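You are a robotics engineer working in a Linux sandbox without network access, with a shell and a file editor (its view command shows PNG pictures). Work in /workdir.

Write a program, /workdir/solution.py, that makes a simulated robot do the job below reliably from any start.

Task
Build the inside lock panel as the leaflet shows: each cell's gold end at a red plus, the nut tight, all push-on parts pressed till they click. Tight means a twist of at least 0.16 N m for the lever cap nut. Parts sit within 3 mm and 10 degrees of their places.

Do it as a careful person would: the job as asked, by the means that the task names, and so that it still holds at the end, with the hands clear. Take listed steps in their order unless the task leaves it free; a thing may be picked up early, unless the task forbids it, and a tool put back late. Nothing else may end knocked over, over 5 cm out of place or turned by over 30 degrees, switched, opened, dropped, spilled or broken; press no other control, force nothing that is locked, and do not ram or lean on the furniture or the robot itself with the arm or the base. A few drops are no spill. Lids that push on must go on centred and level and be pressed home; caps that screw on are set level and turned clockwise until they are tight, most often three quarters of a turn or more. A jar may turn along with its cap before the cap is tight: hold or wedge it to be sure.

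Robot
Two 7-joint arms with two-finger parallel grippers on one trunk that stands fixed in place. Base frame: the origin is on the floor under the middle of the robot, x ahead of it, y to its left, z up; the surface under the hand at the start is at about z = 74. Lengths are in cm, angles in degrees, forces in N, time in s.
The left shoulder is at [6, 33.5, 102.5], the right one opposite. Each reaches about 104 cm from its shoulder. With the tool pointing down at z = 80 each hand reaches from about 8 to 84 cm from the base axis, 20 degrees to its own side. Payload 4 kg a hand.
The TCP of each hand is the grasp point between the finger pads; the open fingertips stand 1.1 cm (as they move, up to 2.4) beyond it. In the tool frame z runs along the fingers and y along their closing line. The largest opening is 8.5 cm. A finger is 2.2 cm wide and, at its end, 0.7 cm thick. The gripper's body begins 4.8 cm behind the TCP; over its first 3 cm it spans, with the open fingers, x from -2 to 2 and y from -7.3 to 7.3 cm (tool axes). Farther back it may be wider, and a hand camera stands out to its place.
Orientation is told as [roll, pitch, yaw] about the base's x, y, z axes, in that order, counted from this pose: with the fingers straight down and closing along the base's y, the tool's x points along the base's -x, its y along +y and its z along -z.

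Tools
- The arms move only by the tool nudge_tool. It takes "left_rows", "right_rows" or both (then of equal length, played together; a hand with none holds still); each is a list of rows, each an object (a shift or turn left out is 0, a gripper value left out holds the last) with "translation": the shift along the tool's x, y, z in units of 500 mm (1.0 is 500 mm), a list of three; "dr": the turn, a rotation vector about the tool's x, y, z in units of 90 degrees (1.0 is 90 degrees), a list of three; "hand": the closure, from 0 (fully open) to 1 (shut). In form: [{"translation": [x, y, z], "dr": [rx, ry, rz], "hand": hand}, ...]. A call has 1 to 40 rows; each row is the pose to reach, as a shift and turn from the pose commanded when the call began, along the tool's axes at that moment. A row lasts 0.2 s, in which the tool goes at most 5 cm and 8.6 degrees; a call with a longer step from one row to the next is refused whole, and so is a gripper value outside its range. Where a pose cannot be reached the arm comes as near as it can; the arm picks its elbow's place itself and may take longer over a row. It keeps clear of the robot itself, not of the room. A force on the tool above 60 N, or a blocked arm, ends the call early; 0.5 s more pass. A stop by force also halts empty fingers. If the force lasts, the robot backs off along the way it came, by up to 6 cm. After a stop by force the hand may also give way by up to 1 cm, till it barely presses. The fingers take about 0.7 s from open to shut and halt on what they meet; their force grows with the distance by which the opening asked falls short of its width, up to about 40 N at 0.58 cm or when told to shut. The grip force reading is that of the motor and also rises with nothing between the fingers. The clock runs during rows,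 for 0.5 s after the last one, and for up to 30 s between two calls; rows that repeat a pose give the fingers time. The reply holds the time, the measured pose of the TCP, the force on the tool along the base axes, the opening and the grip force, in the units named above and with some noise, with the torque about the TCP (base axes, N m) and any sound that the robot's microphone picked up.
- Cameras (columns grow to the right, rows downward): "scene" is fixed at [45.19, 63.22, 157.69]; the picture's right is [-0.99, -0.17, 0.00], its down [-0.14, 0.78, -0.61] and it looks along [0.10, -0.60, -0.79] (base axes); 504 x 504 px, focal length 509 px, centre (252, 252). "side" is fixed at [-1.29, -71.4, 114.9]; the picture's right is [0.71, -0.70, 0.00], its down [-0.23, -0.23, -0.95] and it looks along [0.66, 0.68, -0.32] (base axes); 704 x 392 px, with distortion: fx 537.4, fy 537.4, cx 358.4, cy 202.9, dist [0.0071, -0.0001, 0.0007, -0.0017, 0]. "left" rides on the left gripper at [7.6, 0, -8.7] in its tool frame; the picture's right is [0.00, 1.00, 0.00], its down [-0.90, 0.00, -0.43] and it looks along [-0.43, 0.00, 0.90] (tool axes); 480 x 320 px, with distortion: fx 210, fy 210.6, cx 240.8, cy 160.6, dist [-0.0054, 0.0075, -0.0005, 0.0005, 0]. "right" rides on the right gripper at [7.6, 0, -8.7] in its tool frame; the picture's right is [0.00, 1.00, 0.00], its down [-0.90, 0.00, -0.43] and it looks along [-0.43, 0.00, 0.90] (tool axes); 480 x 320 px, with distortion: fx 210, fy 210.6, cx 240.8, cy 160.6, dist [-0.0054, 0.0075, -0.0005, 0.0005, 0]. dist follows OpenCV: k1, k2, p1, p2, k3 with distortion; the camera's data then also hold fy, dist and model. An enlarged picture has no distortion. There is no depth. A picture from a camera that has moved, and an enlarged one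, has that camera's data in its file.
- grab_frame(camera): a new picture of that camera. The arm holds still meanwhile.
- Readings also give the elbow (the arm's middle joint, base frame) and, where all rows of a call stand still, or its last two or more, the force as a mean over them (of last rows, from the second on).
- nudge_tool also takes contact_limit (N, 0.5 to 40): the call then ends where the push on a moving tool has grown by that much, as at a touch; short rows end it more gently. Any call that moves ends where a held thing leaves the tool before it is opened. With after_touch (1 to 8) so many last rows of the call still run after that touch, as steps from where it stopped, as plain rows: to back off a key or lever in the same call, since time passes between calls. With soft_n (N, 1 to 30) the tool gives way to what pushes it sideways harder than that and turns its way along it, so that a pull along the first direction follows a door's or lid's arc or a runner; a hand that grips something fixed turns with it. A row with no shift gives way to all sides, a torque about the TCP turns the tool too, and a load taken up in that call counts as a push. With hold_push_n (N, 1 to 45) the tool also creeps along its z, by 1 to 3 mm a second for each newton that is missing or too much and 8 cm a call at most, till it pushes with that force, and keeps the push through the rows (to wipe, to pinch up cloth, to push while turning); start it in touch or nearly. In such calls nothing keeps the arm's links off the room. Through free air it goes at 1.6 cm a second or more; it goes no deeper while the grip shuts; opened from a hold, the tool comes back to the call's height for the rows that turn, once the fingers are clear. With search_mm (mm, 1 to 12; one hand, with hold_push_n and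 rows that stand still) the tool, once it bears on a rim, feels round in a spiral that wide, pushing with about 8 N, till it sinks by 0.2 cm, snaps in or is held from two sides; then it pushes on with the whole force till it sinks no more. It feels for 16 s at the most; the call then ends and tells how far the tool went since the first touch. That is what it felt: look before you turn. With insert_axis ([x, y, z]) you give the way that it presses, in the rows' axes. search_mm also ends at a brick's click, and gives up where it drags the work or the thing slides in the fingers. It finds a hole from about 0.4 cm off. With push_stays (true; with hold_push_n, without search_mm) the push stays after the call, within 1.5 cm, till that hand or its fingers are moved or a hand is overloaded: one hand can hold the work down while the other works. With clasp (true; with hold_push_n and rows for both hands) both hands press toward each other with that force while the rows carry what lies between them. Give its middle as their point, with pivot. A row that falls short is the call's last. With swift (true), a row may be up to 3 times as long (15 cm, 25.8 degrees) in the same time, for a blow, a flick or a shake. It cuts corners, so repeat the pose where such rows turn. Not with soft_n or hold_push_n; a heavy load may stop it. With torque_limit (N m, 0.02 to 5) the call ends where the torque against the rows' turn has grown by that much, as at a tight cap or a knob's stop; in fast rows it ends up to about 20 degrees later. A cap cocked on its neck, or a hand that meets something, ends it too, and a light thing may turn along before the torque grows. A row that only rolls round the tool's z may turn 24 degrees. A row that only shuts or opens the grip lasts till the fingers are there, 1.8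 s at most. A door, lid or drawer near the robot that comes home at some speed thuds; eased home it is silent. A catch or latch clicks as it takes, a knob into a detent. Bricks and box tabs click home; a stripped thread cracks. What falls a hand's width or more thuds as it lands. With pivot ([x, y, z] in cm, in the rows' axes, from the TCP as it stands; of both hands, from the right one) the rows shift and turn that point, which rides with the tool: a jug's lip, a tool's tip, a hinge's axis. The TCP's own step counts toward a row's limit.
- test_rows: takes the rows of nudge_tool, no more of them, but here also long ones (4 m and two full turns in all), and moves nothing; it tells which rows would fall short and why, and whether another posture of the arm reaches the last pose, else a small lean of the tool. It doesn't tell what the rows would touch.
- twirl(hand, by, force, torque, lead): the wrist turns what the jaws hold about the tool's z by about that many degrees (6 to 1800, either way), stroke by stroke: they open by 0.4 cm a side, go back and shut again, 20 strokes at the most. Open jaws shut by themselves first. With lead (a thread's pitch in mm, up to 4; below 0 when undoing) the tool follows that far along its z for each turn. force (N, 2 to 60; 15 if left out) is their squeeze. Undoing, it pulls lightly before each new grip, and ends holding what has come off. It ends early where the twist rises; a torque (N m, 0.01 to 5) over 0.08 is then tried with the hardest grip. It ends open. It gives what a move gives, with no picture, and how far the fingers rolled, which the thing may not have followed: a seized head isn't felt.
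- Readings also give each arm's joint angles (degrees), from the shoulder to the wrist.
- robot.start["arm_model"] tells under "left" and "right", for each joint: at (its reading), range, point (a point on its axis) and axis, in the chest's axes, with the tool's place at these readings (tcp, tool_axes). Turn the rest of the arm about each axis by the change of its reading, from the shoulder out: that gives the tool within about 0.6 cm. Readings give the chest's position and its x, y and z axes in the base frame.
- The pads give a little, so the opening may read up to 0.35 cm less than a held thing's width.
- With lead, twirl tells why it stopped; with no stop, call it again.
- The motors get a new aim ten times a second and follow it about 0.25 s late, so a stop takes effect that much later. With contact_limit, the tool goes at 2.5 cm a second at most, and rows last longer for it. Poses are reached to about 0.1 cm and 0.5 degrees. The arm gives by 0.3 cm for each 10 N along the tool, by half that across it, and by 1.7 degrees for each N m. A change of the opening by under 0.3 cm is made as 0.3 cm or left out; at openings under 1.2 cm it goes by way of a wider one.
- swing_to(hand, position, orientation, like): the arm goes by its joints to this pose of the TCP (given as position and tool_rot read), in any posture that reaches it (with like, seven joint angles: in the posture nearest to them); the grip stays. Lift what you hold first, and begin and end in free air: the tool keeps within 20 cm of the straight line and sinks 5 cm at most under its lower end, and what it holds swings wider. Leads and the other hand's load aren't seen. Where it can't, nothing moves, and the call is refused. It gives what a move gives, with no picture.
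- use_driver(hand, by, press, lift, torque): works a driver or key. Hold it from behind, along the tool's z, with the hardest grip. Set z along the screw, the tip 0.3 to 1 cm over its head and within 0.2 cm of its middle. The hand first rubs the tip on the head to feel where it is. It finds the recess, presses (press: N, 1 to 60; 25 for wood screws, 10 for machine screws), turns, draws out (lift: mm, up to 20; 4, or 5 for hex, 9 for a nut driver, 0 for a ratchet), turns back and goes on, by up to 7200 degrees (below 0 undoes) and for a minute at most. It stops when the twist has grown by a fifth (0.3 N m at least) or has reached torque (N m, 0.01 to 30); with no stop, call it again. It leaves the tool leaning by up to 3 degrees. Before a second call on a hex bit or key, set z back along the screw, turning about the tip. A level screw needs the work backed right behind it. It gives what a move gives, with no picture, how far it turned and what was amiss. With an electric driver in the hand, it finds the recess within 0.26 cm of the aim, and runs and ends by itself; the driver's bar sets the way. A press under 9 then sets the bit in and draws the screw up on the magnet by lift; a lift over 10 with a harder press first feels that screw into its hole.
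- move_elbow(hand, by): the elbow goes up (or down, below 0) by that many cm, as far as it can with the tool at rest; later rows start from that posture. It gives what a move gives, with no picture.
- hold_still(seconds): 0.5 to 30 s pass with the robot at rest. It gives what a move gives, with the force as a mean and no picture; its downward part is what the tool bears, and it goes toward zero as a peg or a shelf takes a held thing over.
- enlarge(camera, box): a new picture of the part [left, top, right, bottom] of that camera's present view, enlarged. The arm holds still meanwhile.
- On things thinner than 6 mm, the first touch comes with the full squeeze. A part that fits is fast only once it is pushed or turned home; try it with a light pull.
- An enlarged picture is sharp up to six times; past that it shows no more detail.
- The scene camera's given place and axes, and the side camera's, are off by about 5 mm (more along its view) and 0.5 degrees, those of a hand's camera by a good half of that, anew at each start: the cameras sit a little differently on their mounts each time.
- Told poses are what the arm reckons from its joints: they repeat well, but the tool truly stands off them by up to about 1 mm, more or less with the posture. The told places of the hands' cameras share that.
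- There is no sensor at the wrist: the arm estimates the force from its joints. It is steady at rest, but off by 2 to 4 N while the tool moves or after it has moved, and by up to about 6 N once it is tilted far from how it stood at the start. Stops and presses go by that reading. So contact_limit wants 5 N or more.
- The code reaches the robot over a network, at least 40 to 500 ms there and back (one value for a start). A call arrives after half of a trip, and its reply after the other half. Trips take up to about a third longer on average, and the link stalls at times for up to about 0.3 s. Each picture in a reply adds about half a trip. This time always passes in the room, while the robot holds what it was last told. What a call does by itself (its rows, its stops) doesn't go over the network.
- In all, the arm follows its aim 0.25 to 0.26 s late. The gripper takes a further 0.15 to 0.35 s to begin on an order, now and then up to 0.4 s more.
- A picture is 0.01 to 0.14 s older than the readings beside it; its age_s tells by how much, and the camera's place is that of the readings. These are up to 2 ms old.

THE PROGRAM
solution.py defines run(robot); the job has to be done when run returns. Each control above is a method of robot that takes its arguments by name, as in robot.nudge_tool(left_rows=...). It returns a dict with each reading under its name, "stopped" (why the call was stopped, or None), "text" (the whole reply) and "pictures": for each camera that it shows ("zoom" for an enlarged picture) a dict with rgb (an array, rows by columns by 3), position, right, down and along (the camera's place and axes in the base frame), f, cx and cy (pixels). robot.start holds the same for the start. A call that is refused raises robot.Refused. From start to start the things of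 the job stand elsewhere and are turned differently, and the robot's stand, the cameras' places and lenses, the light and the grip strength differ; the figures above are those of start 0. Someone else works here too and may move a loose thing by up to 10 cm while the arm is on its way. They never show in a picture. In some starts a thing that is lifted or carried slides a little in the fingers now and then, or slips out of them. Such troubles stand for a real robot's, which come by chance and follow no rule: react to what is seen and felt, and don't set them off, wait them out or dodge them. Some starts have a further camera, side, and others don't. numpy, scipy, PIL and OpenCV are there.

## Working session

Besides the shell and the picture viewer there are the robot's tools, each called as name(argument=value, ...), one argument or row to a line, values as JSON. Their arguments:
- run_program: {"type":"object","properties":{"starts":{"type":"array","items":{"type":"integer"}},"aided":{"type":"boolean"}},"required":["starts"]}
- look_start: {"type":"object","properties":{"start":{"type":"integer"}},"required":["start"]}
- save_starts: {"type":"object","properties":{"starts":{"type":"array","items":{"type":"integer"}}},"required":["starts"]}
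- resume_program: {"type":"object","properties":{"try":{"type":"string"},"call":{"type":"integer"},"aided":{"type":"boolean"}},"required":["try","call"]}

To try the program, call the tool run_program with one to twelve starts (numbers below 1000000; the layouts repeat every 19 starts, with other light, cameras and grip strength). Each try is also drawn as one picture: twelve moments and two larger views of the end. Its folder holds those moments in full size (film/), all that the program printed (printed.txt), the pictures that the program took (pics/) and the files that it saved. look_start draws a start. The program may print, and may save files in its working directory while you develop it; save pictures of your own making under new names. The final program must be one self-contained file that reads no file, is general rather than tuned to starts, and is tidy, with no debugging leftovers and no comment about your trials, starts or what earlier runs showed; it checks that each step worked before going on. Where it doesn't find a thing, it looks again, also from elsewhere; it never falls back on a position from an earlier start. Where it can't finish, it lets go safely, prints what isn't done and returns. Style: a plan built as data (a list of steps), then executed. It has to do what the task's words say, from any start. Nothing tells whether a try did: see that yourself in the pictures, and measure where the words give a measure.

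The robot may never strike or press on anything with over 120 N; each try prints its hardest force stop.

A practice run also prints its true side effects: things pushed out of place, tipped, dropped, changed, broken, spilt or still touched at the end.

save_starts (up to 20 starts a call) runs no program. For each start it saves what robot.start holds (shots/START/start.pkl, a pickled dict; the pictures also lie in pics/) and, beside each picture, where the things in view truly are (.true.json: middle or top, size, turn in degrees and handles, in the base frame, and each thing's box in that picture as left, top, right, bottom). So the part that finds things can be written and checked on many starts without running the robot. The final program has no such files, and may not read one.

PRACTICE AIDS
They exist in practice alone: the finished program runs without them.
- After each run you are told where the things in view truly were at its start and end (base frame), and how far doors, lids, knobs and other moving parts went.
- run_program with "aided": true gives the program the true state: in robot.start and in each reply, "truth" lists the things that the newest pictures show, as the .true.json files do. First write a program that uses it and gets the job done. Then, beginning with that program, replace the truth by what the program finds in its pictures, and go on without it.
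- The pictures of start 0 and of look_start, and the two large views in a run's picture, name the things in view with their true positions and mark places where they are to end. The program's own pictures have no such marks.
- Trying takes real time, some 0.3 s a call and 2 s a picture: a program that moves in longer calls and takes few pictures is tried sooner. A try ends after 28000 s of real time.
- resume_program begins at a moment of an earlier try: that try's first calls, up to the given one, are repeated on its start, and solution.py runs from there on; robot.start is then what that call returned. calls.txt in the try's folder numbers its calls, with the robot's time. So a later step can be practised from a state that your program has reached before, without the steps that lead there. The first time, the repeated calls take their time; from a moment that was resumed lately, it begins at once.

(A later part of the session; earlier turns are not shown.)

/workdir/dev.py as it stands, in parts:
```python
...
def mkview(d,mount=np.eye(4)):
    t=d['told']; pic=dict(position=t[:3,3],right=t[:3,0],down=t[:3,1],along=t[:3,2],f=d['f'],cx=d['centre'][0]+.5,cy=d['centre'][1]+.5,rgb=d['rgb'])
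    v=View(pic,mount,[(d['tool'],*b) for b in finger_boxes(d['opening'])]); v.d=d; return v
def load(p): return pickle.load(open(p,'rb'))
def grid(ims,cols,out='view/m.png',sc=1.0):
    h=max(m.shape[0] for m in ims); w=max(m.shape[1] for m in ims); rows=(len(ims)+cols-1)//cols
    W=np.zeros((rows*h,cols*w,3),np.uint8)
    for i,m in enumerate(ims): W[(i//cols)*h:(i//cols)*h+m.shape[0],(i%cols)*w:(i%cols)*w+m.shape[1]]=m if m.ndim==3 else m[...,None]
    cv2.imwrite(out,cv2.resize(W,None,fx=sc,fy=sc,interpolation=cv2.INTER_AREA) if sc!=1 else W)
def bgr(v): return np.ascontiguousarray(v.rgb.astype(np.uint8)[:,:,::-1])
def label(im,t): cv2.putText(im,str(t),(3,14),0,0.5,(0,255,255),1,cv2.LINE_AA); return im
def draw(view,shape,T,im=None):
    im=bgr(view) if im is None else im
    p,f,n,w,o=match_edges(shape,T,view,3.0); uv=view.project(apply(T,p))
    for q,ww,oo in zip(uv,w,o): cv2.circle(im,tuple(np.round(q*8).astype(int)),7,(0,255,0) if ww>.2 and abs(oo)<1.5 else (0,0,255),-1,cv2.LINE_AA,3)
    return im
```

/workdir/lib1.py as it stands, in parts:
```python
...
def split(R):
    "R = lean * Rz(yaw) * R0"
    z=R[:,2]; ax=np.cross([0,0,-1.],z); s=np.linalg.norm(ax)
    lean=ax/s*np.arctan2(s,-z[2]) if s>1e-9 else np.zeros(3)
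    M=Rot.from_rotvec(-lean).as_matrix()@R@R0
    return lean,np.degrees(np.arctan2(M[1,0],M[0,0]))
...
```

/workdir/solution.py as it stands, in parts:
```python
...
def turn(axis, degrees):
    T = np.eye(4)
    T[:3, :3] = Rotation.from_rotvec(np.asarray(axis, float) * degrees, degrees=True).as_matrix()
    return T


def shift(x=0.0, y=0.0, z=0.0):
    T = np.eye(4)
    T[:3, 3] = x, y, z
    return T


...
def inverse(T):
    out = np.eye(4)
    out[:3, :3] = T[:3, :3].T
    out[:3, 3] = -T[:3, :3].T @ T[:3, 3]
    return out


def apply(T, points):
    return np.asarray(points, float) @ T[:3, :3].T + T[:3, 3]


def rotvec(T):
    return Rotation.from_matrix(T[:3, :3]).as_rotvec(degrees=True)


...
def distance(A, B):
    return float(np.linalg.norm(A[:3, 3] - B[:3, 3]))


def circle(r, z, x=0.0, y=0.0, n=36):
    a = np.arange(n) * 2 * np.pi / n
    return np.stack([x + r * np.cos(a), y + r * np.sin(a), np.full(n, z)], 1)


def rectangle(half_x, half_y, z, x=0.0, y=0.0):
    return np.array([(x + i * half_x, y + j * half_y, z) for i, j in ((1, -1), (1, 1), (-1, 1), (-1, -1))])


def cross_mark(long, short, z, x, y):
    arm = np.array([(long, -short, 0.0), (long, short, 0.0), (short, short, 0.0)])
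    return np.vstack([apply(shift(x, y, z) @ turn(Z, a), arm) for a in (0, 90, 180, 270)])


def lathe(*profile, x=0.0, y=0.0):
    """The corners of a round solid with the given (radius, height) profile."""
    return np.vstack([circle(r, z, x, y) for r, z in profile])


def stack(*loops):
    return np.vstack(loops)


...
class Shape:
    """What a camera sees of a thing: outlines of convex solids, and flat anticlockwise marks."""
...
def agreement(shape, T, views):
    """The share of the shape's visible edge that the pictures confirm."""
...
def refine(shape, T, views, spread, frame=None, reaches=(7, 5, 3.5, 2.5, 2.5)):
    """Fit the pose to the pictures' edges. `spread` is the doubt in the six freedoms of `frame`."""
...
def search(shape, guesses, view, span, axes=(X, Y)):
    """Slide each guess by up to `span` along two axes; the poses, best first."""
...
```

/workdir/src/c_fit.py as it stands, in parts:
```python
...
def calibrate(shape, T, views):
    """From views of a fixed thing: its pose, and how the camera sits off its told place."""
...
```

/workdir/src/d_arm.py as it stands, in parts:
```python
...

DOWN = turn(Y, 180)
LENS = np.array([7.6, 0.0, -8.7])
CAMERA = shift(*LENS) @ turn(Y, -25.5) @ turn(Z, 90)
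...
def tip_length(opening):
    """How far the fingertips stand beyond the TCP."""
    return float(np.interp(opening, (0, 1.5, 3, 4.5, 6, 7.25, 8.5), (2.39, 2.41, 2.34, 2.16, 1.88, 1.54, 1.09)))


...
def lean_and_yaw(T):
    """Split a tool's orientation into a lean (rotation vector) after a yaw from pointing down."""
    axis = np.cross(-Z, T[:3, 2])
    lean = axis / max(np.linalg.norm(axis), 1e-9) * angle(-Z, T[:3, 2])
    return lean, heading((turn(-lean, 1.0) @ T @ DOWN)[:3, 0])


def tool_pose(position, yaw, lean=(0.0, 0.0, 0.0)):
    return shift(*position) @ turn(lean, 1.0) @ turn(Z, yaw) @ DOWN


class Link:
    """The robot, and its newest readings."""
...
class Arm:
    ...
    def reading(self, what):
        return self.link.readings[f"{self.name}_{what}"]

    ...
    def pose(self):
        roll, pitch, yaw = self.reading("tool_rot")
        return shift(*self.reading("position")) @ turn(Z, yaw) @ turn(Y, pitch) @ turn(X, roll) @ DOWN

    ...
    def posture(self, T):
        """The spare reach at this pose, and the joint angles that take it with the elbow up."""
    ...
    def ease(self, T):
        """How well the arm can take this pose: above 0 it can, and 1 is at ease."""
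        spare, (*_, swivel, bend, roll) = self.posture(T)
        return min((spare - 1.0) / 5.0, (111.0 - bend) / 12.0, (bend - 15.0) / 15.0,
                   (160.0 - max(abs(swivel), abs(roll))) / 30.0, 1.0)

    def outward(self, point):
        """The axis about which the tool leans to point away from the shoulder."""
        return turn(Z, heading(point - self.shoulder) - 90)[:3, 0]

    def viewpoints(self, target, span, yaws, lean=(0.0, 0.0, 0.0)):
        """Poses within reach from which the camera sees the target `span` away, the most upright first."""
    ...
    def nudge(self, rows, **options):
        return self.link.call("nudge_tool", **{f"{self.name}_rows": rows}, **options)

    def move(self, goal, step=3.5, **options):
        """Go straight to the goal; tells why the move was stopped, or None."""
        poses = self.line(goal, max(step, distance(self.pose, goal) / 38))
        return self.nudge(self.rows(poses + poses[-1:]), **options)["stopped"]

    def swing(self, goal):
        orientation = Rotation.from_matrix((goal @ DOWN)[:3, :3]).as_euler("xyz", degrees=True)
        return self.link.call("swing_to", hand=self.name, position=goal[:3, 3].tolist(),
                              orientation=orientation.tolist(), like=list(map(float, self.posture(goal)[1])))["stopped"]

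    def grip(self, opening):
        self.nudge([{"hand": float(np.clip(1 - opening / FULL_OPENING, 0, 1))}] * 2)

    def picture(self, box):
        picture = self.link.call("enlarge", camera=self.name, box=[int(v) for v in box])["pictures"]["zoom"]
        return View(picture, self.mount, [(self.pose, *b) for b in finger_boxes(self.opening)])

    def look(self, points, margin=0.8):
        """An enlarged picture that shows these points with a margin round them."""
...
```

View /workdir/view/m.png

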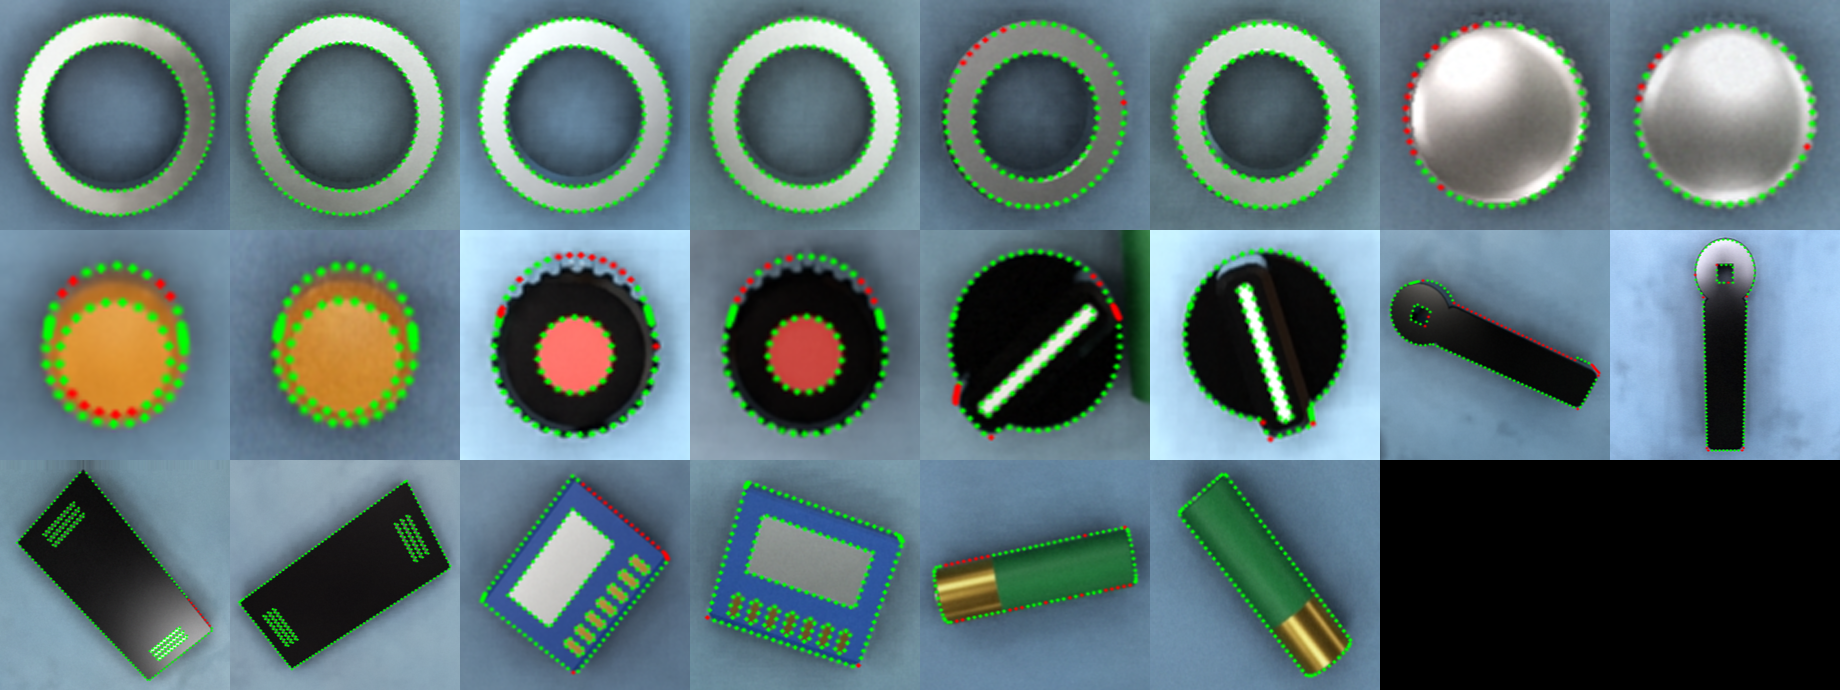

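```bash
cd /workdir; mv src/shapes0.py . ; cat > src/b_parts.py <<'E'


# ---------------------------------------------------------------- the panel and its parts
# The panel's frame lies on the table under the middle of the shell, with y toward the lamp.
# A part's frame lies under its middle as it is fitted; a cell's lies on its axis, with x toward the gold end.

SOCKET, BAY, SPINDLE, BLADE, PIN, LAMP = -5.8, -9.6, 1.2, 6.8, 11.6, 15.1
SLOTS = [-14.64 + 1.81 * i for i in range(4)]
SIGN_X, SIGN_Z = 1.3, 1.87
DOWN = turn(Y, 180)
FRONT = turn(X, 90)


def panel_shape(polarity):
    """The panel's clear marks, with each slot's plus on the given side of x."""
    marks = [circle(0.24, 3.57, x, y) for x in (-2.6, 2.6) for y in (-2.0, 15.8)]
    marks += [rectangle(0.43, 0.125, 4.8, y=BLADE), circle(0.22, 4.8, y=PIN), circle(0.3, 3.83, y=LAMP)]
    for side, y in zip(polarity, SLOTS):
        marks += [cross_mark(0.55, 0.15, SIGN_Z, side * SIGN_X, y), rectangle(0.125, 0.45, SIGN_Z, -side * SIGN_X, y)]
    return Shape(marks=marks)


@dataclass(eq=False)
class Kind:
    """A kind of part, and how it is held: `width` across, with the fingertips at the height `tips`."""
    name: str
    shape: Shape
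    width: float
    tips: float
    across: float = 0.0


def ring(name, outer, inner):
    return Kind(name, Shape(marks=[circle(outer - 0.05, 0.8), circle(inner, 0.8)]), 2 * outer, 0.2)


LARGE_RING = ring("large trim ring", 2.35, 1.71)
MEDIUM_RING = ring("medium trim ring", 1.85, 1.31)
SMALL_RING = ring("small trim ring", 1.5, 1.01)
NUT = Kind("lever cap nut", Shape(marks=[circle(1.27, 1.31)]), 2.6, 0.3)
LENS = Kind("lamp lens", Shape([lathe((0.69, 0), (0.69, 1.1), (0.55, 1.3))], [circle(0.55, 1.3)]), 1.4, 0.3)
BUTTON = Kind("privacy button", Shape([lathe((1.11, 0), (1.11, 1.49), (0.95, 1.6))], [circle(0.51, 1.61)]), 2.3, 0.4)
TURN_PIECE = Kind(
    "turn piece",
    Shape([lathe((1.37, 0), (1.37, 0.62)), stack(rectangle(1.33, 0.38, 0.7), rectangle(1.33, 0.38, 2.03))],
          [rectangle(1.12, 0.1, 2.11)]), 0.8, 0.95)
LEVER = Kind(
    "paddle lever",
    Shape([lathe((1.58, 0), (1.58, 2.32)),
           stack(rectangle(4.62, 1.17, 1.53, x=-5.62), rectangle(4.62, 1.17, 2.29, x=-5.62)),
           stack(rectangle(0.5, 1.17, 0.08, x=-9.73), rectangle(0.5, 1.17, 1.6, x=-9.73))],
          [rectangle(0.43, 0.43, 2.4)]), 3.2, 0.5)
COVER = Kind(
    "cell bay cover",
    Shape([stack(rectangle(2.89, 6.39, 0), rectangle(2.89, 6.39, 1.19))],
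          [rectangle(1.31, 0.09, 1.3, y=side * y) for side in (1, -1) for y in (4.71, 5.11, 5.51)]), 5.8, 0.45, 90)
MODULE = Kind(
    "radio module",
    Shape([stack(rectangle(1.7, 0.5, 0.02), rectangle(1.7, 0.5, 2.79))],
          [apply(FRONT, rectangle(1.2, 0.61, 0.5, y=1.8))]
          + [apply(FRONT, rectangle(0.1, 0.25, 0.5, x=0.4 * k, y=0.45)) for k in range(-3, 4)]), 1.0, 1.3)
CELL = Kind(
    "cell", Shape([apply(turn(Y, 90), lathe((0.65, -2.45), (0.7, -2.4), (0.7, 2.4), (0.65, 2.45)))]), 1.42, -0.3)
E
python3 - <<'E'
s=open('/workdir/src/d_arm.py').read()
s=s.replace('DOWN = turn(Y, 180)\n','').replace('LENS','EYE')
open('/workdir/src/d_arm.py','w').write(s)
E
cat > harness.py <<'E'
import pickle
NAMES={'large trim ring':LARGE_RING,'medium trim ring':MEDIUM_RING,'small trim ring':SMALL_RING,'paddle lever':LEVER,'battery cell':CELL,'lever cap nut':NUT,'turn piece':TURN_PIECE,'privacy button':BUTTON,'lamp lens':LENS,'radio module':MODULE,'cell bay cover':COVER}
ROUND=(LARGE_RING,MEDIUM_RING,SMALL_RING,NUT,LENS,BUTTON)
np.set_printoptions(precision=2,suppress=True,linewidth=200)
def truth_pose(t):
    k=NAMES[t['name']]; c=t['centre']; y=t['yaw']; B=shift(c[0],c[1],74)
    if k is MODULE: return shift(c[0],c[1],74.5)@turn(Z,y+90)@turn(X,-90)@shift(z=-1.4)
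    if k is CELL: return shift(c[0],c[1],74.71 if c[2]<74.75 else c[2])@turn(Z,y+90)
    if k is LEVER: return B@turn(Z,y+90)@shift(x=4.35)
    return B@turn(Z,y+(-90 if k is COVER else 90))
def v6(T): return np.r_[T[:3,3],rotvec(T)]
class H:
    def __init__(s,robot):
        s.link=Link(robot); s.L,s.R=Arm(s.link,'left'),Arm(s.link,'right'); s.views=[]; s.truth={}; s.note(); s.logf=open('log.txt','w')
        call=s.link.call
        def logged(control,**a):
            r=call(control,**a); s.note()
            extra=[l for l in r['text'].splitlines() if not l.startswith(('time_s','left_','right_','chest'))]
            s.extra=[l[:260] for l in extra if control!='enlarge']
            if s.extra: print(r.get('time_s'),control,s.extra,file=s.logf,flush=True)
            return r
        s.link.call=logged
    def note(s):
        for t in s.link.readings.get('truth',[]): s.truth[t['name'],tuple(np.round(t['centre']))]=t
    def keep(s,tag,arm,v,**kw):
        s.views.append(dict(tag=tag,arm=arm.name,told=v.told,f=v.f,centre=v.centre,rgb=v.rgb.astype(np.uint8),tool=arm.pose,opening=arm.opening,mount=arm.mount,**kw)); return v
    def save(s): pickle.dump(dict(views=s.views,panel={a.name:getattr(a,'panel',None) for a in(s.L,s.R)}),open('data.pkl','wb'))
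    def park(s,a):
        if distance(a.pose,shift(32,a.side*52,104))>1: s.travel(a,tool_pose((32,a.side*52,104),a.side*110))
    def travel(s,a,T):
        if distance(a.pose,T)<14 and np.linalg.norm(rotvec(inverse(a.pose)@T))<50 and min(a.pose[2,3],T[2,3])>84: a.move(T); return
        if a.pose[2,3]<89: a.move(shift(z=90-a.pose[2,3])@a.pose)
        a.swing(shift(z=max(0,89-T[2,3]))@T)
        if T[2,3]<89: a.move(T)
    def settle(s,a,T):
        for i in range(3):
            if distance(a.pose,T)<0.025 and np.linalg.norm(rotvec(inverse(a.pose)@T))<0.3: break
            a.move(T)
    def use(s,a):
        s.park(s.L if a is s.R else s.R)
        if hasattr(a,'panel'): return
        pan=np.array(next(t for t in s.truth.values() if t['name'].startswith('inside'))['centre']); pan[2]=74; vs=[]
        for y,yaw,side in ((-9,90,0),(9,90,22),(9,180,0),(-9,180,-22),(-9,270,0),(9,270,22)):
            t=pan+(0,y,3); T=next(a.viewpoints(t,24,[a.side*(yaw+k) for k in(0,-15,15)],np.cross(Z,a.outward(t))*side*a.side),None)
            if T is not None: s.travel(a,T); vs.append(s.keep('calib',a,a.look([t+(x,y,0) for x in(-4,4) for y in(-7,7)],0.2)))
        a.panel,a.mount=calibrate(panel_shape([-1,1,-1,1]),shift(*pan),vs)
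        print(a.name,v6(inverse(shift(*pan))@a.panel),v6(a.mount))
    def find(s,kind,n=0):
        return [truth_pose(t) for t in s.truth.values() if NAMES.get(t['name']) is kind][n]
    def grasps(s,kind):
        return [shift(z=kind.tips)@turn(Z,kind.across+y)@DOWN@shift(z=-tip_length(kind.width)) for y in (range(0,360,30) if kind in ROUND else (0,180))]
    def measure(s,a,kind,P,tag='part'):
        v=s.keep(tag,a,a.look(apply(P,np.vstack(kind.shape.solids+kind.shape.marks)),1.2),kind=kind.name)
        P=refine(kind.shape,search(kind.shape,[P],v,0.8)[0],[v],(.3,.3,0,0,0,0 if kind in ROUND else 4)); s.views[-1]['P']=P
        return P,agreement(kind.shape,P,[v])
    def pick(s,a,kind,P,G=None,seats=None,room=1.2):
        P=shift(z=a.panel[2,3]-74)@P
        if G is None: G=max(s.grasps(kind),key=lambda G:min(a.ease(P@G),max(a.ease(S@G) for S in seats) if seats else 1)-abs(a.posture(P@G)[1][6])/900)
        a.grip(min(8.5,kind.width+room)); s.travel(a,shift(z=8)@P@G)
        P,ag=s.measure(a,kind,P); T=P@G
        a.move(shift(z=2.2)@T); s.settle(a,shift(z=2.2)@T); st=a.move(T,0.5,contact_limit=7)
        a.grip(0); held=inverse(a.pose)@P
        print(kind.name,'ag',round(ag,2),'stop',st,'open',a.opening,a.reading('grip_force'),'at',v6(inverse(T)@a.pose)[:3])
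        a.move(shift(z=6)@a.pose)
        return s.inhand(a,kind,held)
    def inhand(s,a,kind,held):
        P=a.pose@held
        v=s.keep('hand',a,a.look(apply(P,np.vstack(kind.shape.solids+kind.shape.marks)),0.7),kind=kind.name)
        F=a.pose@shift(*held[:3,3]); seed=search(kind.shape,[P],v,0.5,(F[:3,0],F[:3,1]))
        Q=refine(kind.shape,P,[v],(.3,.3,.05,.5,2,0 if kind in ROUND else 3),F,seed); s.views[-1]['P']=Q
        Q2=refine(kind.shape,Q,[v],(.3,.3,.5,.5,2,0 if kind in ROUND else 3),F)
        print('   hand',v6(inverse(F)@Q@inverse(P)@F),'free',v6(inverse(F)@Q2@inverse(P)@F)[:3],'y',round((inverse(a.pose)@Q)[1,3],2),'ag',round(agreement(kind.shape,Q,[v]),2))
        return inverse(a.pose)@Q
    def z(s,a,held): return round((inverse(a.panel)@a.pose@held)[2,3],2)
    def say(s,what,a,held): print('   ',what,'z',s.z(a,held),'F',a.reading('force'),s.extra or '')
    def push(s,a,n,rows=6,**o): return a.nudge([{}]*rows,hold_push_n=n,**o)
    def lower(s,a,kind,held,S,clear=1.8):
        S=a.panel@S
        if kind in ROUND: S=max((S@turn(Z,y) for y in range(0,360,15)),key=lambda S:-abs(a.posture(S@inverse(held))[1][6]))
        s.travel(a,shift(z=5)@S@inverse(held)); held=s.inhand(a,kind,held); T=S@inverse(held)
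        a.move(shift(z=clear)@T); s.settle(a,shift(z=clear)@T)
        a.move(T,0.15,contact_limit=6); s.say('lowered',a,held); return held,T
    def press(s,a,S,opening,top,forces=(15,30,42)):
        tip=shift(z=tip_length(opening)); a.move(shift(z=2.5)@a.pose); a.grip(opening)
        T=tool_pose(apply(a.panel@S,(0,0,top)),lean_and_yaw(a.pose)[1])@inverse(tip)
        s.settle(a,shift(z=1.3)@T); a.move(shift(z=-0.5)@T,0.15,contact_limit=6); s.say('touch',a,tip)
        for n in forces: s.push(a,n); s.say(f'push {n}',a,tip)
        a.move(shift(z=1.0)@a.pose); a.move(shift(z=-0.5)@T,0.15,contact_limit=6); s.say('touch',a,tip)
        a.move(shift(z=6)@a.pose)
    def after(s,a,S,r=4): a.grip(8.5); s.keep('after',a,a.look(apply(a.panel@S,(0,0,0.5)),r))
E
cat > exp.py <<'E'
def run(robot):
    h=H(robot); a=h.L; h.use(a)
    try:
      for kind,y,z,op,top in ((LARGE_RING,SPINDLE,3.4,3.4,0.8),(MEDIUM_RING,BLADE,3.4,2.6,0.8),(TURN_PIECE,BLADE,4.2,0,2.1),(LEVER,SPINDLE,4.2,1.3,2.4)):
        S=shift(0,y,z)
        held=h.pick(a,kind,h.find(kind),seats=[a.panel@S@turn(Z,k) for k in((0,) if kind is LEVER else (0,180))])
        if kind is TURN_PIECE: S=max((S,S@turn(Z,180)),key=lambda S:a.ease(a.panel@S@inverse(held)))
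        held,T=h.lower(a,kind,held,S,3.6 if kind is LEVER else 1.8)
        h.push(a,12); h.say('push',a,held)
        a.grip(kind.width+1); h.press(a,S,op,top); h.after(a,S)
    finally: h.save()
E
cat > mk.sh <<'E'
cat src/[a-d]_*.py harness.py exp.py > solution.py
E
sh mk.sh
```

```text
(no output)
```

run_program(
  starts=[0],
  aided=true,
)

```text
start 0: the program ran to its end; ended at 247 s after 159 calls; force stops 1, the hardest at 76 N; side effects: none; picture: runs/009_start0/film.png
truly, at the start (base frame, cm): large trim ring middle [56.0, -0.9, 74.4], turned 81.0 degrees; medium trim ring middle [49.5, 18.9, 74.4], turned 29.0 degrees; small trim ring middle [74.5, 3.6, 74.4], turned -90.0 degrees; paddle lever middle [72.3, 30.4, 75.2], turned 141.0 degrees; battery cell middle [53.7, -15.4, 74.7], turned -114.0 degrees; battery cell middle [45.1, -24.8, 74.7], turned 12.0 degrees; battery cell middle [45.8, -33.1, 74.7], turned -165.0 degrees; battery cell middle [61.5, -31.8, 74.7], turned 9.0 degrees; lever cap nut middle [52.3, 11.9, 74.7], turned 144.0 degrees; turn piece middle [58.3, 24.2, 75.0], turned -163.0 degrees; privacy button middle [61.2, 37.1, 74.8], turned 13.0 degrees; lamp lens middle [60.5, -23.4, 74.6], turned 117.0 degrees; radio module middle [77.2, -15.5, 74.5], turned 127.0 degrees; cell bay cover middle [68.0, -33.7, 74.6], turned 93.0 degrees; cell rest middle [52.5, -32.0, 74.5], turned -90.0 degrees; inside panel shell middle [64.0, 0.0, 78.1], turned -90.0 degrees
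truly, at the end (base frame, cm): large trim ring middle [56.0, -0.9, 74.4], turned 81.0 degrees; medium trim ring middle [51.3, 26.5, 74.4], turned 29.0 degrees; small trim ring middle [74.5, 3.6, 74.4], turned -90.0 degrees; paddle lever middle [54.5, 4.4, 75.2], turned 153.0 degrees; battery cell middle [53.7, -15.4, 74.7], turned -114.0 degrees; battery cell middle [45.1, -24.8, 74.7], turned 12.0 degrees; battery cell middle [45.8, -33.1, 74.7], turned -165.0 degrees; battery cell middle [61.5, -31.8, 74.7], turned 9.0 degrees; lever cap nut middle [52.3, 11.9, 74.7], turned 144.0 degrees; turn piece middle [64.7, 4.1, 78.9], turned -102.0 degrees; privacy button middle [61.2, 37.1, 74.8], turned 13.0 degrees; lamp lens middle [60.5, -23.4, 74.6], turned 117.0 degrees; radio module middle [77.2, -15.5, 74.5], turned 127.0 degrees; cell bay cover middle [68.0, -33.7, 74.6], turned 93.0 degrees; inside panel shell middle [64.1, 0.0, 78.1], turned -90.0 degrees; panel leaflet middle [93.2, 2.0, 87.3], turned -95.0 degrees
he hardest at 76 N']
    touch z 6.16 F [2.0, -1.2, 3.8] ["left joints allow a turn about the tool's z of: [220.0, -170.0]", 'stops so far: 1, the hardest at 76 N']
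    push 15 z 6.12 F [-0.5, -1.2, 14.7] ["left joints allow a turn about the tool's z of: [220.0, -170.0]", 'stops so far: 1, the hardest at 76 N']
    push 30 z 6.1 F [-4.2, 1.0, 30.6] ["left joints allow a turn about the tool's z of: [220.0, -170.0]", 'stops so far: 1, the hardest at 76 N']
    push 42 z 6.09 F [-8.6, 3.5, 42.0] ["left joints allow a turn about the tool's z of: [220.0, -170.0]", 'stops so far: 1, the hardest at 76 N']
    touch z 6.1 F [1.0, -1.6, 30.2] ["left joints allow a turn about the tool's z of: [220.0, -170.0]", 'stops so far: 1, the hardest at 76 N']
paddle lever ag 0.93 stop None open 3.2 39.8 at [ 0.    0.02 -0.1 ]
   hand [-0.02 -0.05 -0.    0.04 -1.05 -0.48] free [-0.03 -0.05  0.  ] y -0.07 ag 0.8
   hand [ 0.2   0.09 -0.02  0.03 -0.4  -0.09] free [ 0.24  0.09 -0.07] y 0.02 ag 0.78
    lowered z 7.99 F [2.4, -0.3, 0.6] ["left joints allow a turn about the tool's z of: [220.0, -160.0]", 'stops so far: 1, the hardest at 76 N', "stopped in row 5 (left hand): the force on the tool changed by as much as was asked; the commanded pose now lies on the row's line, as far along as the tool got"]
    push z 7.99 F [-1.9, -0.2, 12.0] ["left joints allow a turn about the tool's z of: [220.0, -160.0]", 'stops so far: 1, the hardest at 76 N']
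    touch z 7.01 F [1.8, 1.7, 1.2] ["left joints allow a turn about the tool's z of: [220.0, -160.0]", 'stops so far: 1, the hardest at 76 N', "stopped in row 10 (left hand): the force on the tool changed by as much as was asked; the commanded pose now lies on the row's line, as far along as the tool got"]
    push 15 z 4.93 F [0.4, 1.1, 3.0] ["left joints allow a turn about the tool's z of: [220.0, -160.0]", 'stops so far: 1, the hardest at 76 N']
    push 30 z 4.35 F [-5.0, 4.0, 29.7] ["left joints allow a turn about the tool's z of: [220.0, -170.0]", 'stops so far: 1, the hardest at 76 N']
    push 42 z 4.35 F [-9.0, 5.5, 41.8] ["left joints allow a turn about the tool's z of: [220.0, -170.0]", 'stops so far: 1, the hardest at 76 N']
    touch z 4.37 F [1.4, 0.3, 1.6] ["left joints allow a turn about the tool's z of: [220.0, -160.0]", 'stops so far: 1, the hardest at 76 N', "stopped in row 10 (left hand): the force on the tool changed by as much as was asked; the commanded pose now lies on the row's line, as far along as the tool got"]
```

```bash
cd /workdir; cat > pr.sh <<'E'
sed -E "s/\"(left|right) joints allow[^\"]*\",? ?//g; s/'stops so far[^']*',? ?//; s/: the force on the tool changed by as much as was asked; the commanded pose now lies on the row's line, as far along as the tool got//; s/ \[\]//" $1/printed.txt
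E
sh pr.sh runs/009_start0 | head -40; cat > vw.py <<'E'
from dev import *
run=sys.argv[1]; tags=sys.argv[2].split(','); d=load(run+'/data.pkl'); K={k.name:k for k in list(globals().values()) if isinstance(k,Kind)}
ims=[]
for v in d['views']:
    if v['tag'] in tags:
        w=mkview(v,v['mount']); ims.append(label(draw(w,K[v['kind']].shape,v['P']) if 'P' in v else bgr(w),v['tag']))
a,b=(int(x) for x in sys.argv[4].split(':')) if len(sys.argv)>4 else (0,99)
grid(ims[a:b],4,sc=float(sys.argv[3]) if len(sys.argv)>3 else 0.7)
E
python3 vw.py runs/009_start0 part,hand,after
```

```text
left [ 0.12 -0.02 -0.01  0.05  0.   -0.03] [ 0.09 -0.24 -0.39 -0.25 -0.18  0.06]
large trim ring ag 1.0 stop stopped in row 6 (left hand) open 0.0 32.3 at [-0.01  0.01 -0.4 ]
   hand [-0.17 -0.36 -0.   -0.04 -0.01 -0.  ] free [-0.11 -0.4  -0.1 ] y -0.34 ag 0.09
   hand [-0.42 -0.4  -0.01 -0.02  0.59  0.  ] free [-0.44 -0.38  0.  ] y -0.75 ag 0.15
    lowered z 7.14 F [0.9, 1.0, 5.2] ["stopped in row 4 (left hand)"]
    push z 7.13 F [-1.9, 3.0, 12.5]
    touch z 3.69 F [1.0, 0.2, 0.0]
    push 15 z 3.55 F [-2.5, 2.8, 15.6]
    push 30 z 3.55 F [-10.9, 5.9, 30.5]
    push 42 z 3.54 F [-14.4, 8.6, 42.4]
    touch z 3.55 F [-6.6, 3.2, 25.6]
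medium trim ring ag 0.99 stop None open 0.0 32.0 at [ 0.07 -0.01 -0.03]
   hand [-0.23 -0.34 -0.   -0.02  0.4   0.  ] free [-0.25 -0.37  0.02] y -0.33 ag 0.21
   hand [ 0.28 -0.46  0.   -0.03 -0.39 -0.  ] free [ 0.26 -0.47  0.03] y -0.79 ag 0.16
    lowered z 4.74 F [0.8, 0.9, 0.1] ["stopped in row 8 (left hand)"]
    push z 4.72 F [-3.9, 3.2, 12.5]
    touch z 3.68 F [2.8, 0.3, -1.3]
    push 15 z 3.54 F [-4.9, 3.6, 16.3]
    push 30 z 3.56 F [-10.3, 6.1, 29.9]
    push 42 z 3.56 F [-15.3, 8.6, 42.6]
    touch z 3.56 F [-6.8, 5.1, 25.1]
turn piece ag 0.82 stop None open 0.87 39.9 at [ 0.04 -0.1   0.03]
   hand [ 0.02 -0.16  0.01  0.12 -0.24 -0.53] free [-0.04 -0.17  0.14] y -0.08 ag 0.89
   hand [ 0.03  0.1   0.01 -0.05  0.37  0.47] free [0.02 0.1  0.03] y 0.01 ag 0.92
    lowered z 5.51 F [1.2, 0.1, 1.0] ["stopped in row 7 (left hand)"]
    push z 5.51 F [-3.4, 1.9, 11.8]
    touch z 6.16 F [2.0, -1.2, 3.8]
    push 15 z 6.12 F [-0.5, -1.2, 14.7]
    push 30 z 6.1 F [-4.2, 1.0, 30.6]
    push 42 z 6.09 F [-8.6, 3.5, 42.0]
    touch z 6.1 F [1.0, -1.6, 30.2]
paddle lever ag 0.93 stop None open 3.2 39.8 at [ 0.    0.02 -0.1 ]
   hand [-0.02 -0.05 -0.    0.04 -1.05 -0.48] free [-0.03 -0.05  0.  ] y -0.07 ag 0.8
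   hand [ 0.2   0.09 -0.02  0.03 -0.4  -0.09] free [ 0.24  0.09 -0.07] y 0.02 ag 0.78
    lowered z 7.99 F [2.4, -0.3, 0.6] ["stopped in row 5 (left hand)"]
    push z 7.99 F [-1.9, -0.2, 12.0]
    touch z 7.01 F [1.8, 1.7, 1.2] ["stopped in row 10 (left hand)"]
    push 15 z 4.93 F [0.4, 1.1, 3.0]
    push 30 z 4.35 F [-5.0, 4.0, 29.7]
    push 42 z 4.35 F [-9.0, 5.5, 41.8]
```

View /workdir/view/m.png

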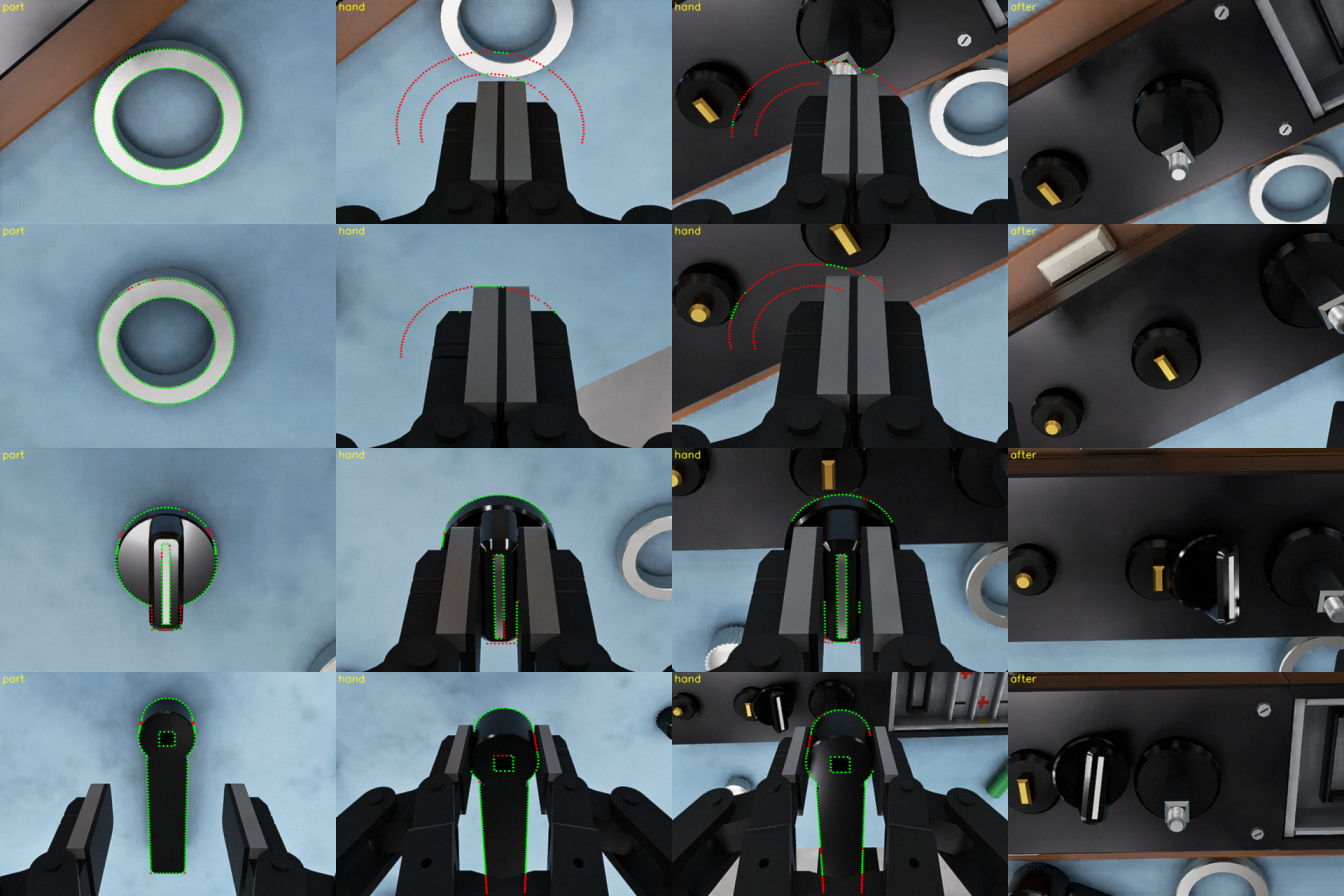

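```bash
cd /workdir; grep -n "stopped\|sound" runs/009_start0/log.txt | sed -E "s/\"(left|right) joints allow[^\"]*\",? ?//g" | cut -c1-230 | head -20; sed -n '100,140p' runs/009_start0/calls.txt | tr '\n' ';'
```

```text
10:41.9 nudge_tool ["stopped in row 6 (left hand): the force on the tool changed by as much as was asked; the commanded pose now lies on the row's line, as far along as the tool got"]
17:52.9 nudge_tool ['stops so far: 1, the hardest at 76 N', 'stopped in row 2 (left hand): the force on the tool passed its limit at 76 N (the readings are from after the stop); the commanded pose is now the measured one']
19:55.4 nudge_tool ['stops so far: 1, the hardest at 76 N', "stopped in row 4 (left hand): the force on the tool changed by as much as was asked; the commanded pose now lies on the row's line, as far along as the tool got"]
50:106.1 nudge_tool ['stops so far: 1, the hardest at 76 N', "stopped in row 8 (left hand): the force on the tool changed by as much as was asked; the commanded pose now lies on the row's line, as far along as the tool got"]
82:159.1 nudge_tool ['stops so far: 1, the hardest at 76 N', "stopped in row 7 (left hand): the force on the tool changed by as much as was asked; the commanded pose now lies on the row's line, as far along as the tool got"]
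116:222.1 nudge_tool ['stops so far: 1, the hardest at 76 N', "stopped in row 5 (left hand): the force on the tool changed by as much as was asked; the commanded pose now lies on the row's line, as far along as the tool got"]
124:234.3 nudge_tool ['stops so far: 1, the hardest at 76 N', "stopped in row 10 (left hand): the force on the tool changed by as much as was asked; the commanded pose now lies on the row's line, as far along as the tool got"]
129:243.4 nudge_tool ['stops so far: 1, the hardest at 76 N', "stopped in row 10 (left hand): the force on the tool changed by as much as was asked; the commanded pose now lies on the row's line, as far along as the tool got"]
100 153.0 s enlarge;101 154.1 s nudge_tool;102 155.2 s nudge_tool;103 156.2 s nudge_tool;104 157.2 s nudge_tool;105 159.1 s nudge_tool;106 160.9 s nudge_tool;107 162.8 s nudge_tool;108 163.8 s nudge_tool;109 165.4 s nudge_tool;110 166.5 s nudge_tool;111 167.5 s nudge_tool;112 168.5 s nudge_tool;113 171.9 s nudge_tool;114 173.8 s nudge_tool;115 175.6 s nudge_tool;116 177.4 s nudge_tool;117 178.4 s nudge_tool;118 180.1 s nudge_tool;119 181.4 s nudge_tool;120 183.5 s nudge_tool;121 183.6 s enlarge;122 185.3 s nudge_tool;123 186.5 s nudge_tool;124 194.7 s swing_to;125 195.9 s nudge_tool;126 196.0 s enlarge;127 197.3 s nudge_tool;128 198.3 s nudge_tool;129 199.3 s nudge_tool;130 200.4 s nudge_tool;131 202.2 s nudge_tool;132 203.8 s nudge_tool;133 205.0 s nudge_tool;134 205.1 s enlarge;135 206.7 s nudge_tool;136 215.1 s swing_to;137 216.3 s nudge_tool;138 216.4 s enlarge;139 217.5 s nudge_tool;140 218.5 s nudge_tool;
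```

```bash
cd /workdir; cat > exp.py <<'E'
def run(robot):
    print(robot.start['left_position'],robot.start['left_tool_rot'],robot.start['left_force'],robot.start['left_grip_width'])
    r=robot.enlarge(camera='left',box=[150,130,330,250]); print([t for t in r['truth'] if t['name'] in('turn piece','inside panel shell')])
    r=robot.enlarge(camera='scene',box=[160,220,250,310])
    r=robot.grab_frame(camera='side')
    r=robot.enlarge(camera='side',box=[280,190,400,280])
E
cp exp.py solution.py
```

```text
(no output)
```

resume_program(
  try="009_start0",
  call=106,
  aided=true,
)

```text
start 0: the program ran to its end; ended at 162 s after 4 calls; force stops 1, the hardest at 76 N; side effects: turn piece is still touched; picture: runs/010_start0/film.png
truly, at the start (base frame, cm): large trim ring middle [56.0, -0.9, 74.4], turned 81.0 degrees; medium trim ring middle [49.5, 18.9, 74.4], turned 29.0 degrees; small trim ring middle [74.5, 3.6, 74.4], turned -90.0 degrees; paddle lever middle [72.3, 30.4, 75.2], turned 141.0 degrees; battery cell middle [53.7, -15.4, 74.7], turned -114.0 degrees; battery cell middle [45.1, -24.8, 74.7], turned 12.0 degrees; battery cell middle [45.8, -33.1, 74.7], turned -165.0 degrees; battery cell middle [61.5, -31.8, 74.7], turned 9.0 degrees; lever cap nut middle [52.3, 11.9, 74.7], turned 144.0 degrees; turn piece middle [58.3, 24.2, 75.0], turned -163.0 degrees; privacy button middle [61.2, 37.1, 74.8], turned 13.0 degrees; lamp lens middle [60.5, -23.4, 74.6], turned 117.0 degrees; radio module middle [77.2, -15.5, 74.5], turned 127.0 degrees; cell bay cover middle [68.0, -33.7, 74.6], turned 93.0 degrees; cell rest middle [52.5, -32.0, 74.5], turned -90.0 degrees; inside panel shell middle [64.0, 0.0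, 78.1], turned -90.0 degrees
truly, at the end (base frame, cm): large trim ring middle [56.0, -0.9, 74.4], turned 81.0 degrees; medium trim ring middle [51.3, 26.5, 74.4], turned 29.0 degrees; small trim ring middle [74.5, 3.6, 74.4], turned -90.0 degrees; paddle lever middle [72.3, 30.4, 75.2], turned 141.0 degrees; battery cell middle [53.7, -15.4, 74.7], turned -114.0 degrees; battery cell middle [45.1, -24.8, 74.7], turned 12.0 degrees; battery cell middle [45.8, -33.1, 74.7], turned -165.0 degrees; battery cell middle [61.5, -31.8, 74.7], turned 9.0 degrees; lever cap nut middle [52.3, 11.9, 74.7], turned 144.0 degrees; turn piece middle [64.0, 6.8, 80.6], turned -90.0 degrees; privacy button middle [61.2, 37.1, 74.8], turned 13.0 degrees; lamp lens middle [60.5, -23.4, 74.6], turned 117.0 degrees; radio module middle [77.2, -15.5, 74.5], turned 127.0 degrees; cell bay cover middle [68.0, -33.7, 74.6], turned 93.0 degrees; inside panel shell middle [64.0, 0.4, 78.6], turned -90.0 degrees; panel leaflet middle [93.2, 2.0, 87.3], turned -95.0 degrees
[64.16, 6.83, 82.86] [0.2, -0.4, -180.0] [-3.4, 1.9, 11.8] 0.87
[{'name': 'turn piece', 'centre': [64.0, 6.9, 80.6], 'size': [2.8, 2.8, 2.1], 'yaw': -90.0, 'tilt': 0, 'foot_top_z': [79.5, 81.6]}, {'name': 'inside panel shell', 'centre': [64.0, 0.4, 78.6], 'size': [33.5, 7.0, 6.6], 'yaw': -90.0, 'tilt': 2, 'foot_top_z': [74.8, 82.4]}]
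```

```bash
cd /workdir; python3 - <<'E'
s=open('harness.py').read()
s=s.replace("not l.startswith(('time_s','left_','right_','chest'))]","not l.startswith(('time_s','left_','right_','chest','stops so far')) and 'joints allow' not in l]")
s=s.replace("s.extra=[l[:260] for l in extra if control!='enlarge']","s.extra=[l.split(': the force on the tool changed')[0][:300] for l in extra if control!='enlarge']")
a=s.index('    def pick('); b=s.index('    def inhand(')
s=s[:a]+'''    def pick(s,a,kind,P,G=None,seats=None,room=1.2):
        P=shift(z=a.panel[2,3]-74)@P; G0=G
        for attempt in range(3):
            G=G0 if G0 is not None else max(s.grasps(kind),key=lambda G:min(a.ease(P@G),max(a.ease(S@G) for S in seats) if seats else 1)-abs(a.posture(P@G)[1][6])/900)
            a.grip(min(8.5,kind.width+room)); s.travel(a,shift(z=8)@P@G)
            P,ag=s.measure(a,kind,P); T=P@G
            if ag>0.5:
                a.move(shift(z=2.6)@T); s.settle(a,shift(z=2.6)@T); st=a.move(T,0.4,contact_limit=7)
                Q,ag2=s.measure(a,kind,P,'low')
                if ag2>0.5: break
            print('gone',ag); s.travel(a,shift(z=16)@T); a.picture([0,0,480,320])
            ts=[t for t in s.link.readings['truth'] if NAMES.get(t['name']) is kind]; P=shift(z=a.panel[2,3]-74)@min(map(truth_pose,ts),key=lambda Q:distance(P,Q))
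        a.grip(0); held=inverse(a.pose)@Q
        print(kind.name,'ag',round(ag,2),round(ag2,2),(Q-P)[:3,3],'stop',st,'open',a.opening,'at',v6(inverse(T)@a.pose)[:3])
        a.move(shift(z=6)@a.pose)
        return s.inhand(a,kind,held)
'''+s[b:]
a=s.index('    def press('); b=s.index('    def after(')
s=s[:a]+'''    def press(s,a,S,opening,top,forces=(10,20,30,42)):
        tip=shift(z=tip_length(opening)); a.move(shift(z=top+1.5)@a.pose); a.grip(opening)
        T=tool_pose(apply(a.panel@S,(0,0,top)),lean_and_yaw(a.pose)[1])@inverse(tip)
        s.settle(a,shift(z=1.3)@T); a.move(shift(z=-0.5)@T,0.15,contact_limit=6); s.say('touch',a,tip)
        for n in forces: s.push(a,n); s.say(f'push {n}',a,tip)
        a.move(shift(z=2.2)@a.pose); a.move(shift(z=-0.5)@T,0.15,contact_limit=6); s.say('touch',a,tip)
        a.move(shift(z=6)@a.pose)
    def tr(s,*names):
        print('    truth',[(t['name'][:9],t['centre'],t['tilt'],t['foot_top_z']) for t in s.link.readings['truth'] if t['name'] in names+('inside panel shell',)])
'''+s[b:]
s=s.replace("a.move(shift(z=clear)@T); s.settle","a.move(shift(z=clear)@T,1,contact_limit=8); s.settle")
open('harness.py','w').write(s)
E
cat > exp.py <<'E'
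def run(robot):
    h=H(robot); a=h.L; h.use(a)
    try:
      for kind,y,z,op,top,clear in ((LARGE_RING,SPINDLE,3.4,3.6,0.8,1.4),(MEDIUM_RING,BLADE,3.4,2.8,0.8,1.8),(SMALL_RING,PIN,3.4,2.2,0.8,1.8),(LENS,LAMP,3.4,0,1.3,1),(TURN_PIECE,BLADE,4.1,0,2.1,1.2),(LEVER,SPINDLE,4.1,1.3,2.4,3.8)):
        S=shift(0,y,z)
        held=h.pick(a,kind,h.find(kind),seats=[a.panel@S@turn(Z,k) for k in((0,) if kind is LEVER else (0,180))])
        if kind is TURN_PIECE: S=max((S,S@turn(Z,180)),key=lambda S:a.ease(a.panel@S@inverse(held)))
        held,T=h.lower(a,kind,held,S,clear)
        h.push(a,8); h.say('push',a,held)
        a.grip(kind.width+1); h.press(a,S,op,top); h.after(a,S); h.tr(kind.name)
    finally: h.save()
E
sh mk.sh
```

```text
(no output)
```

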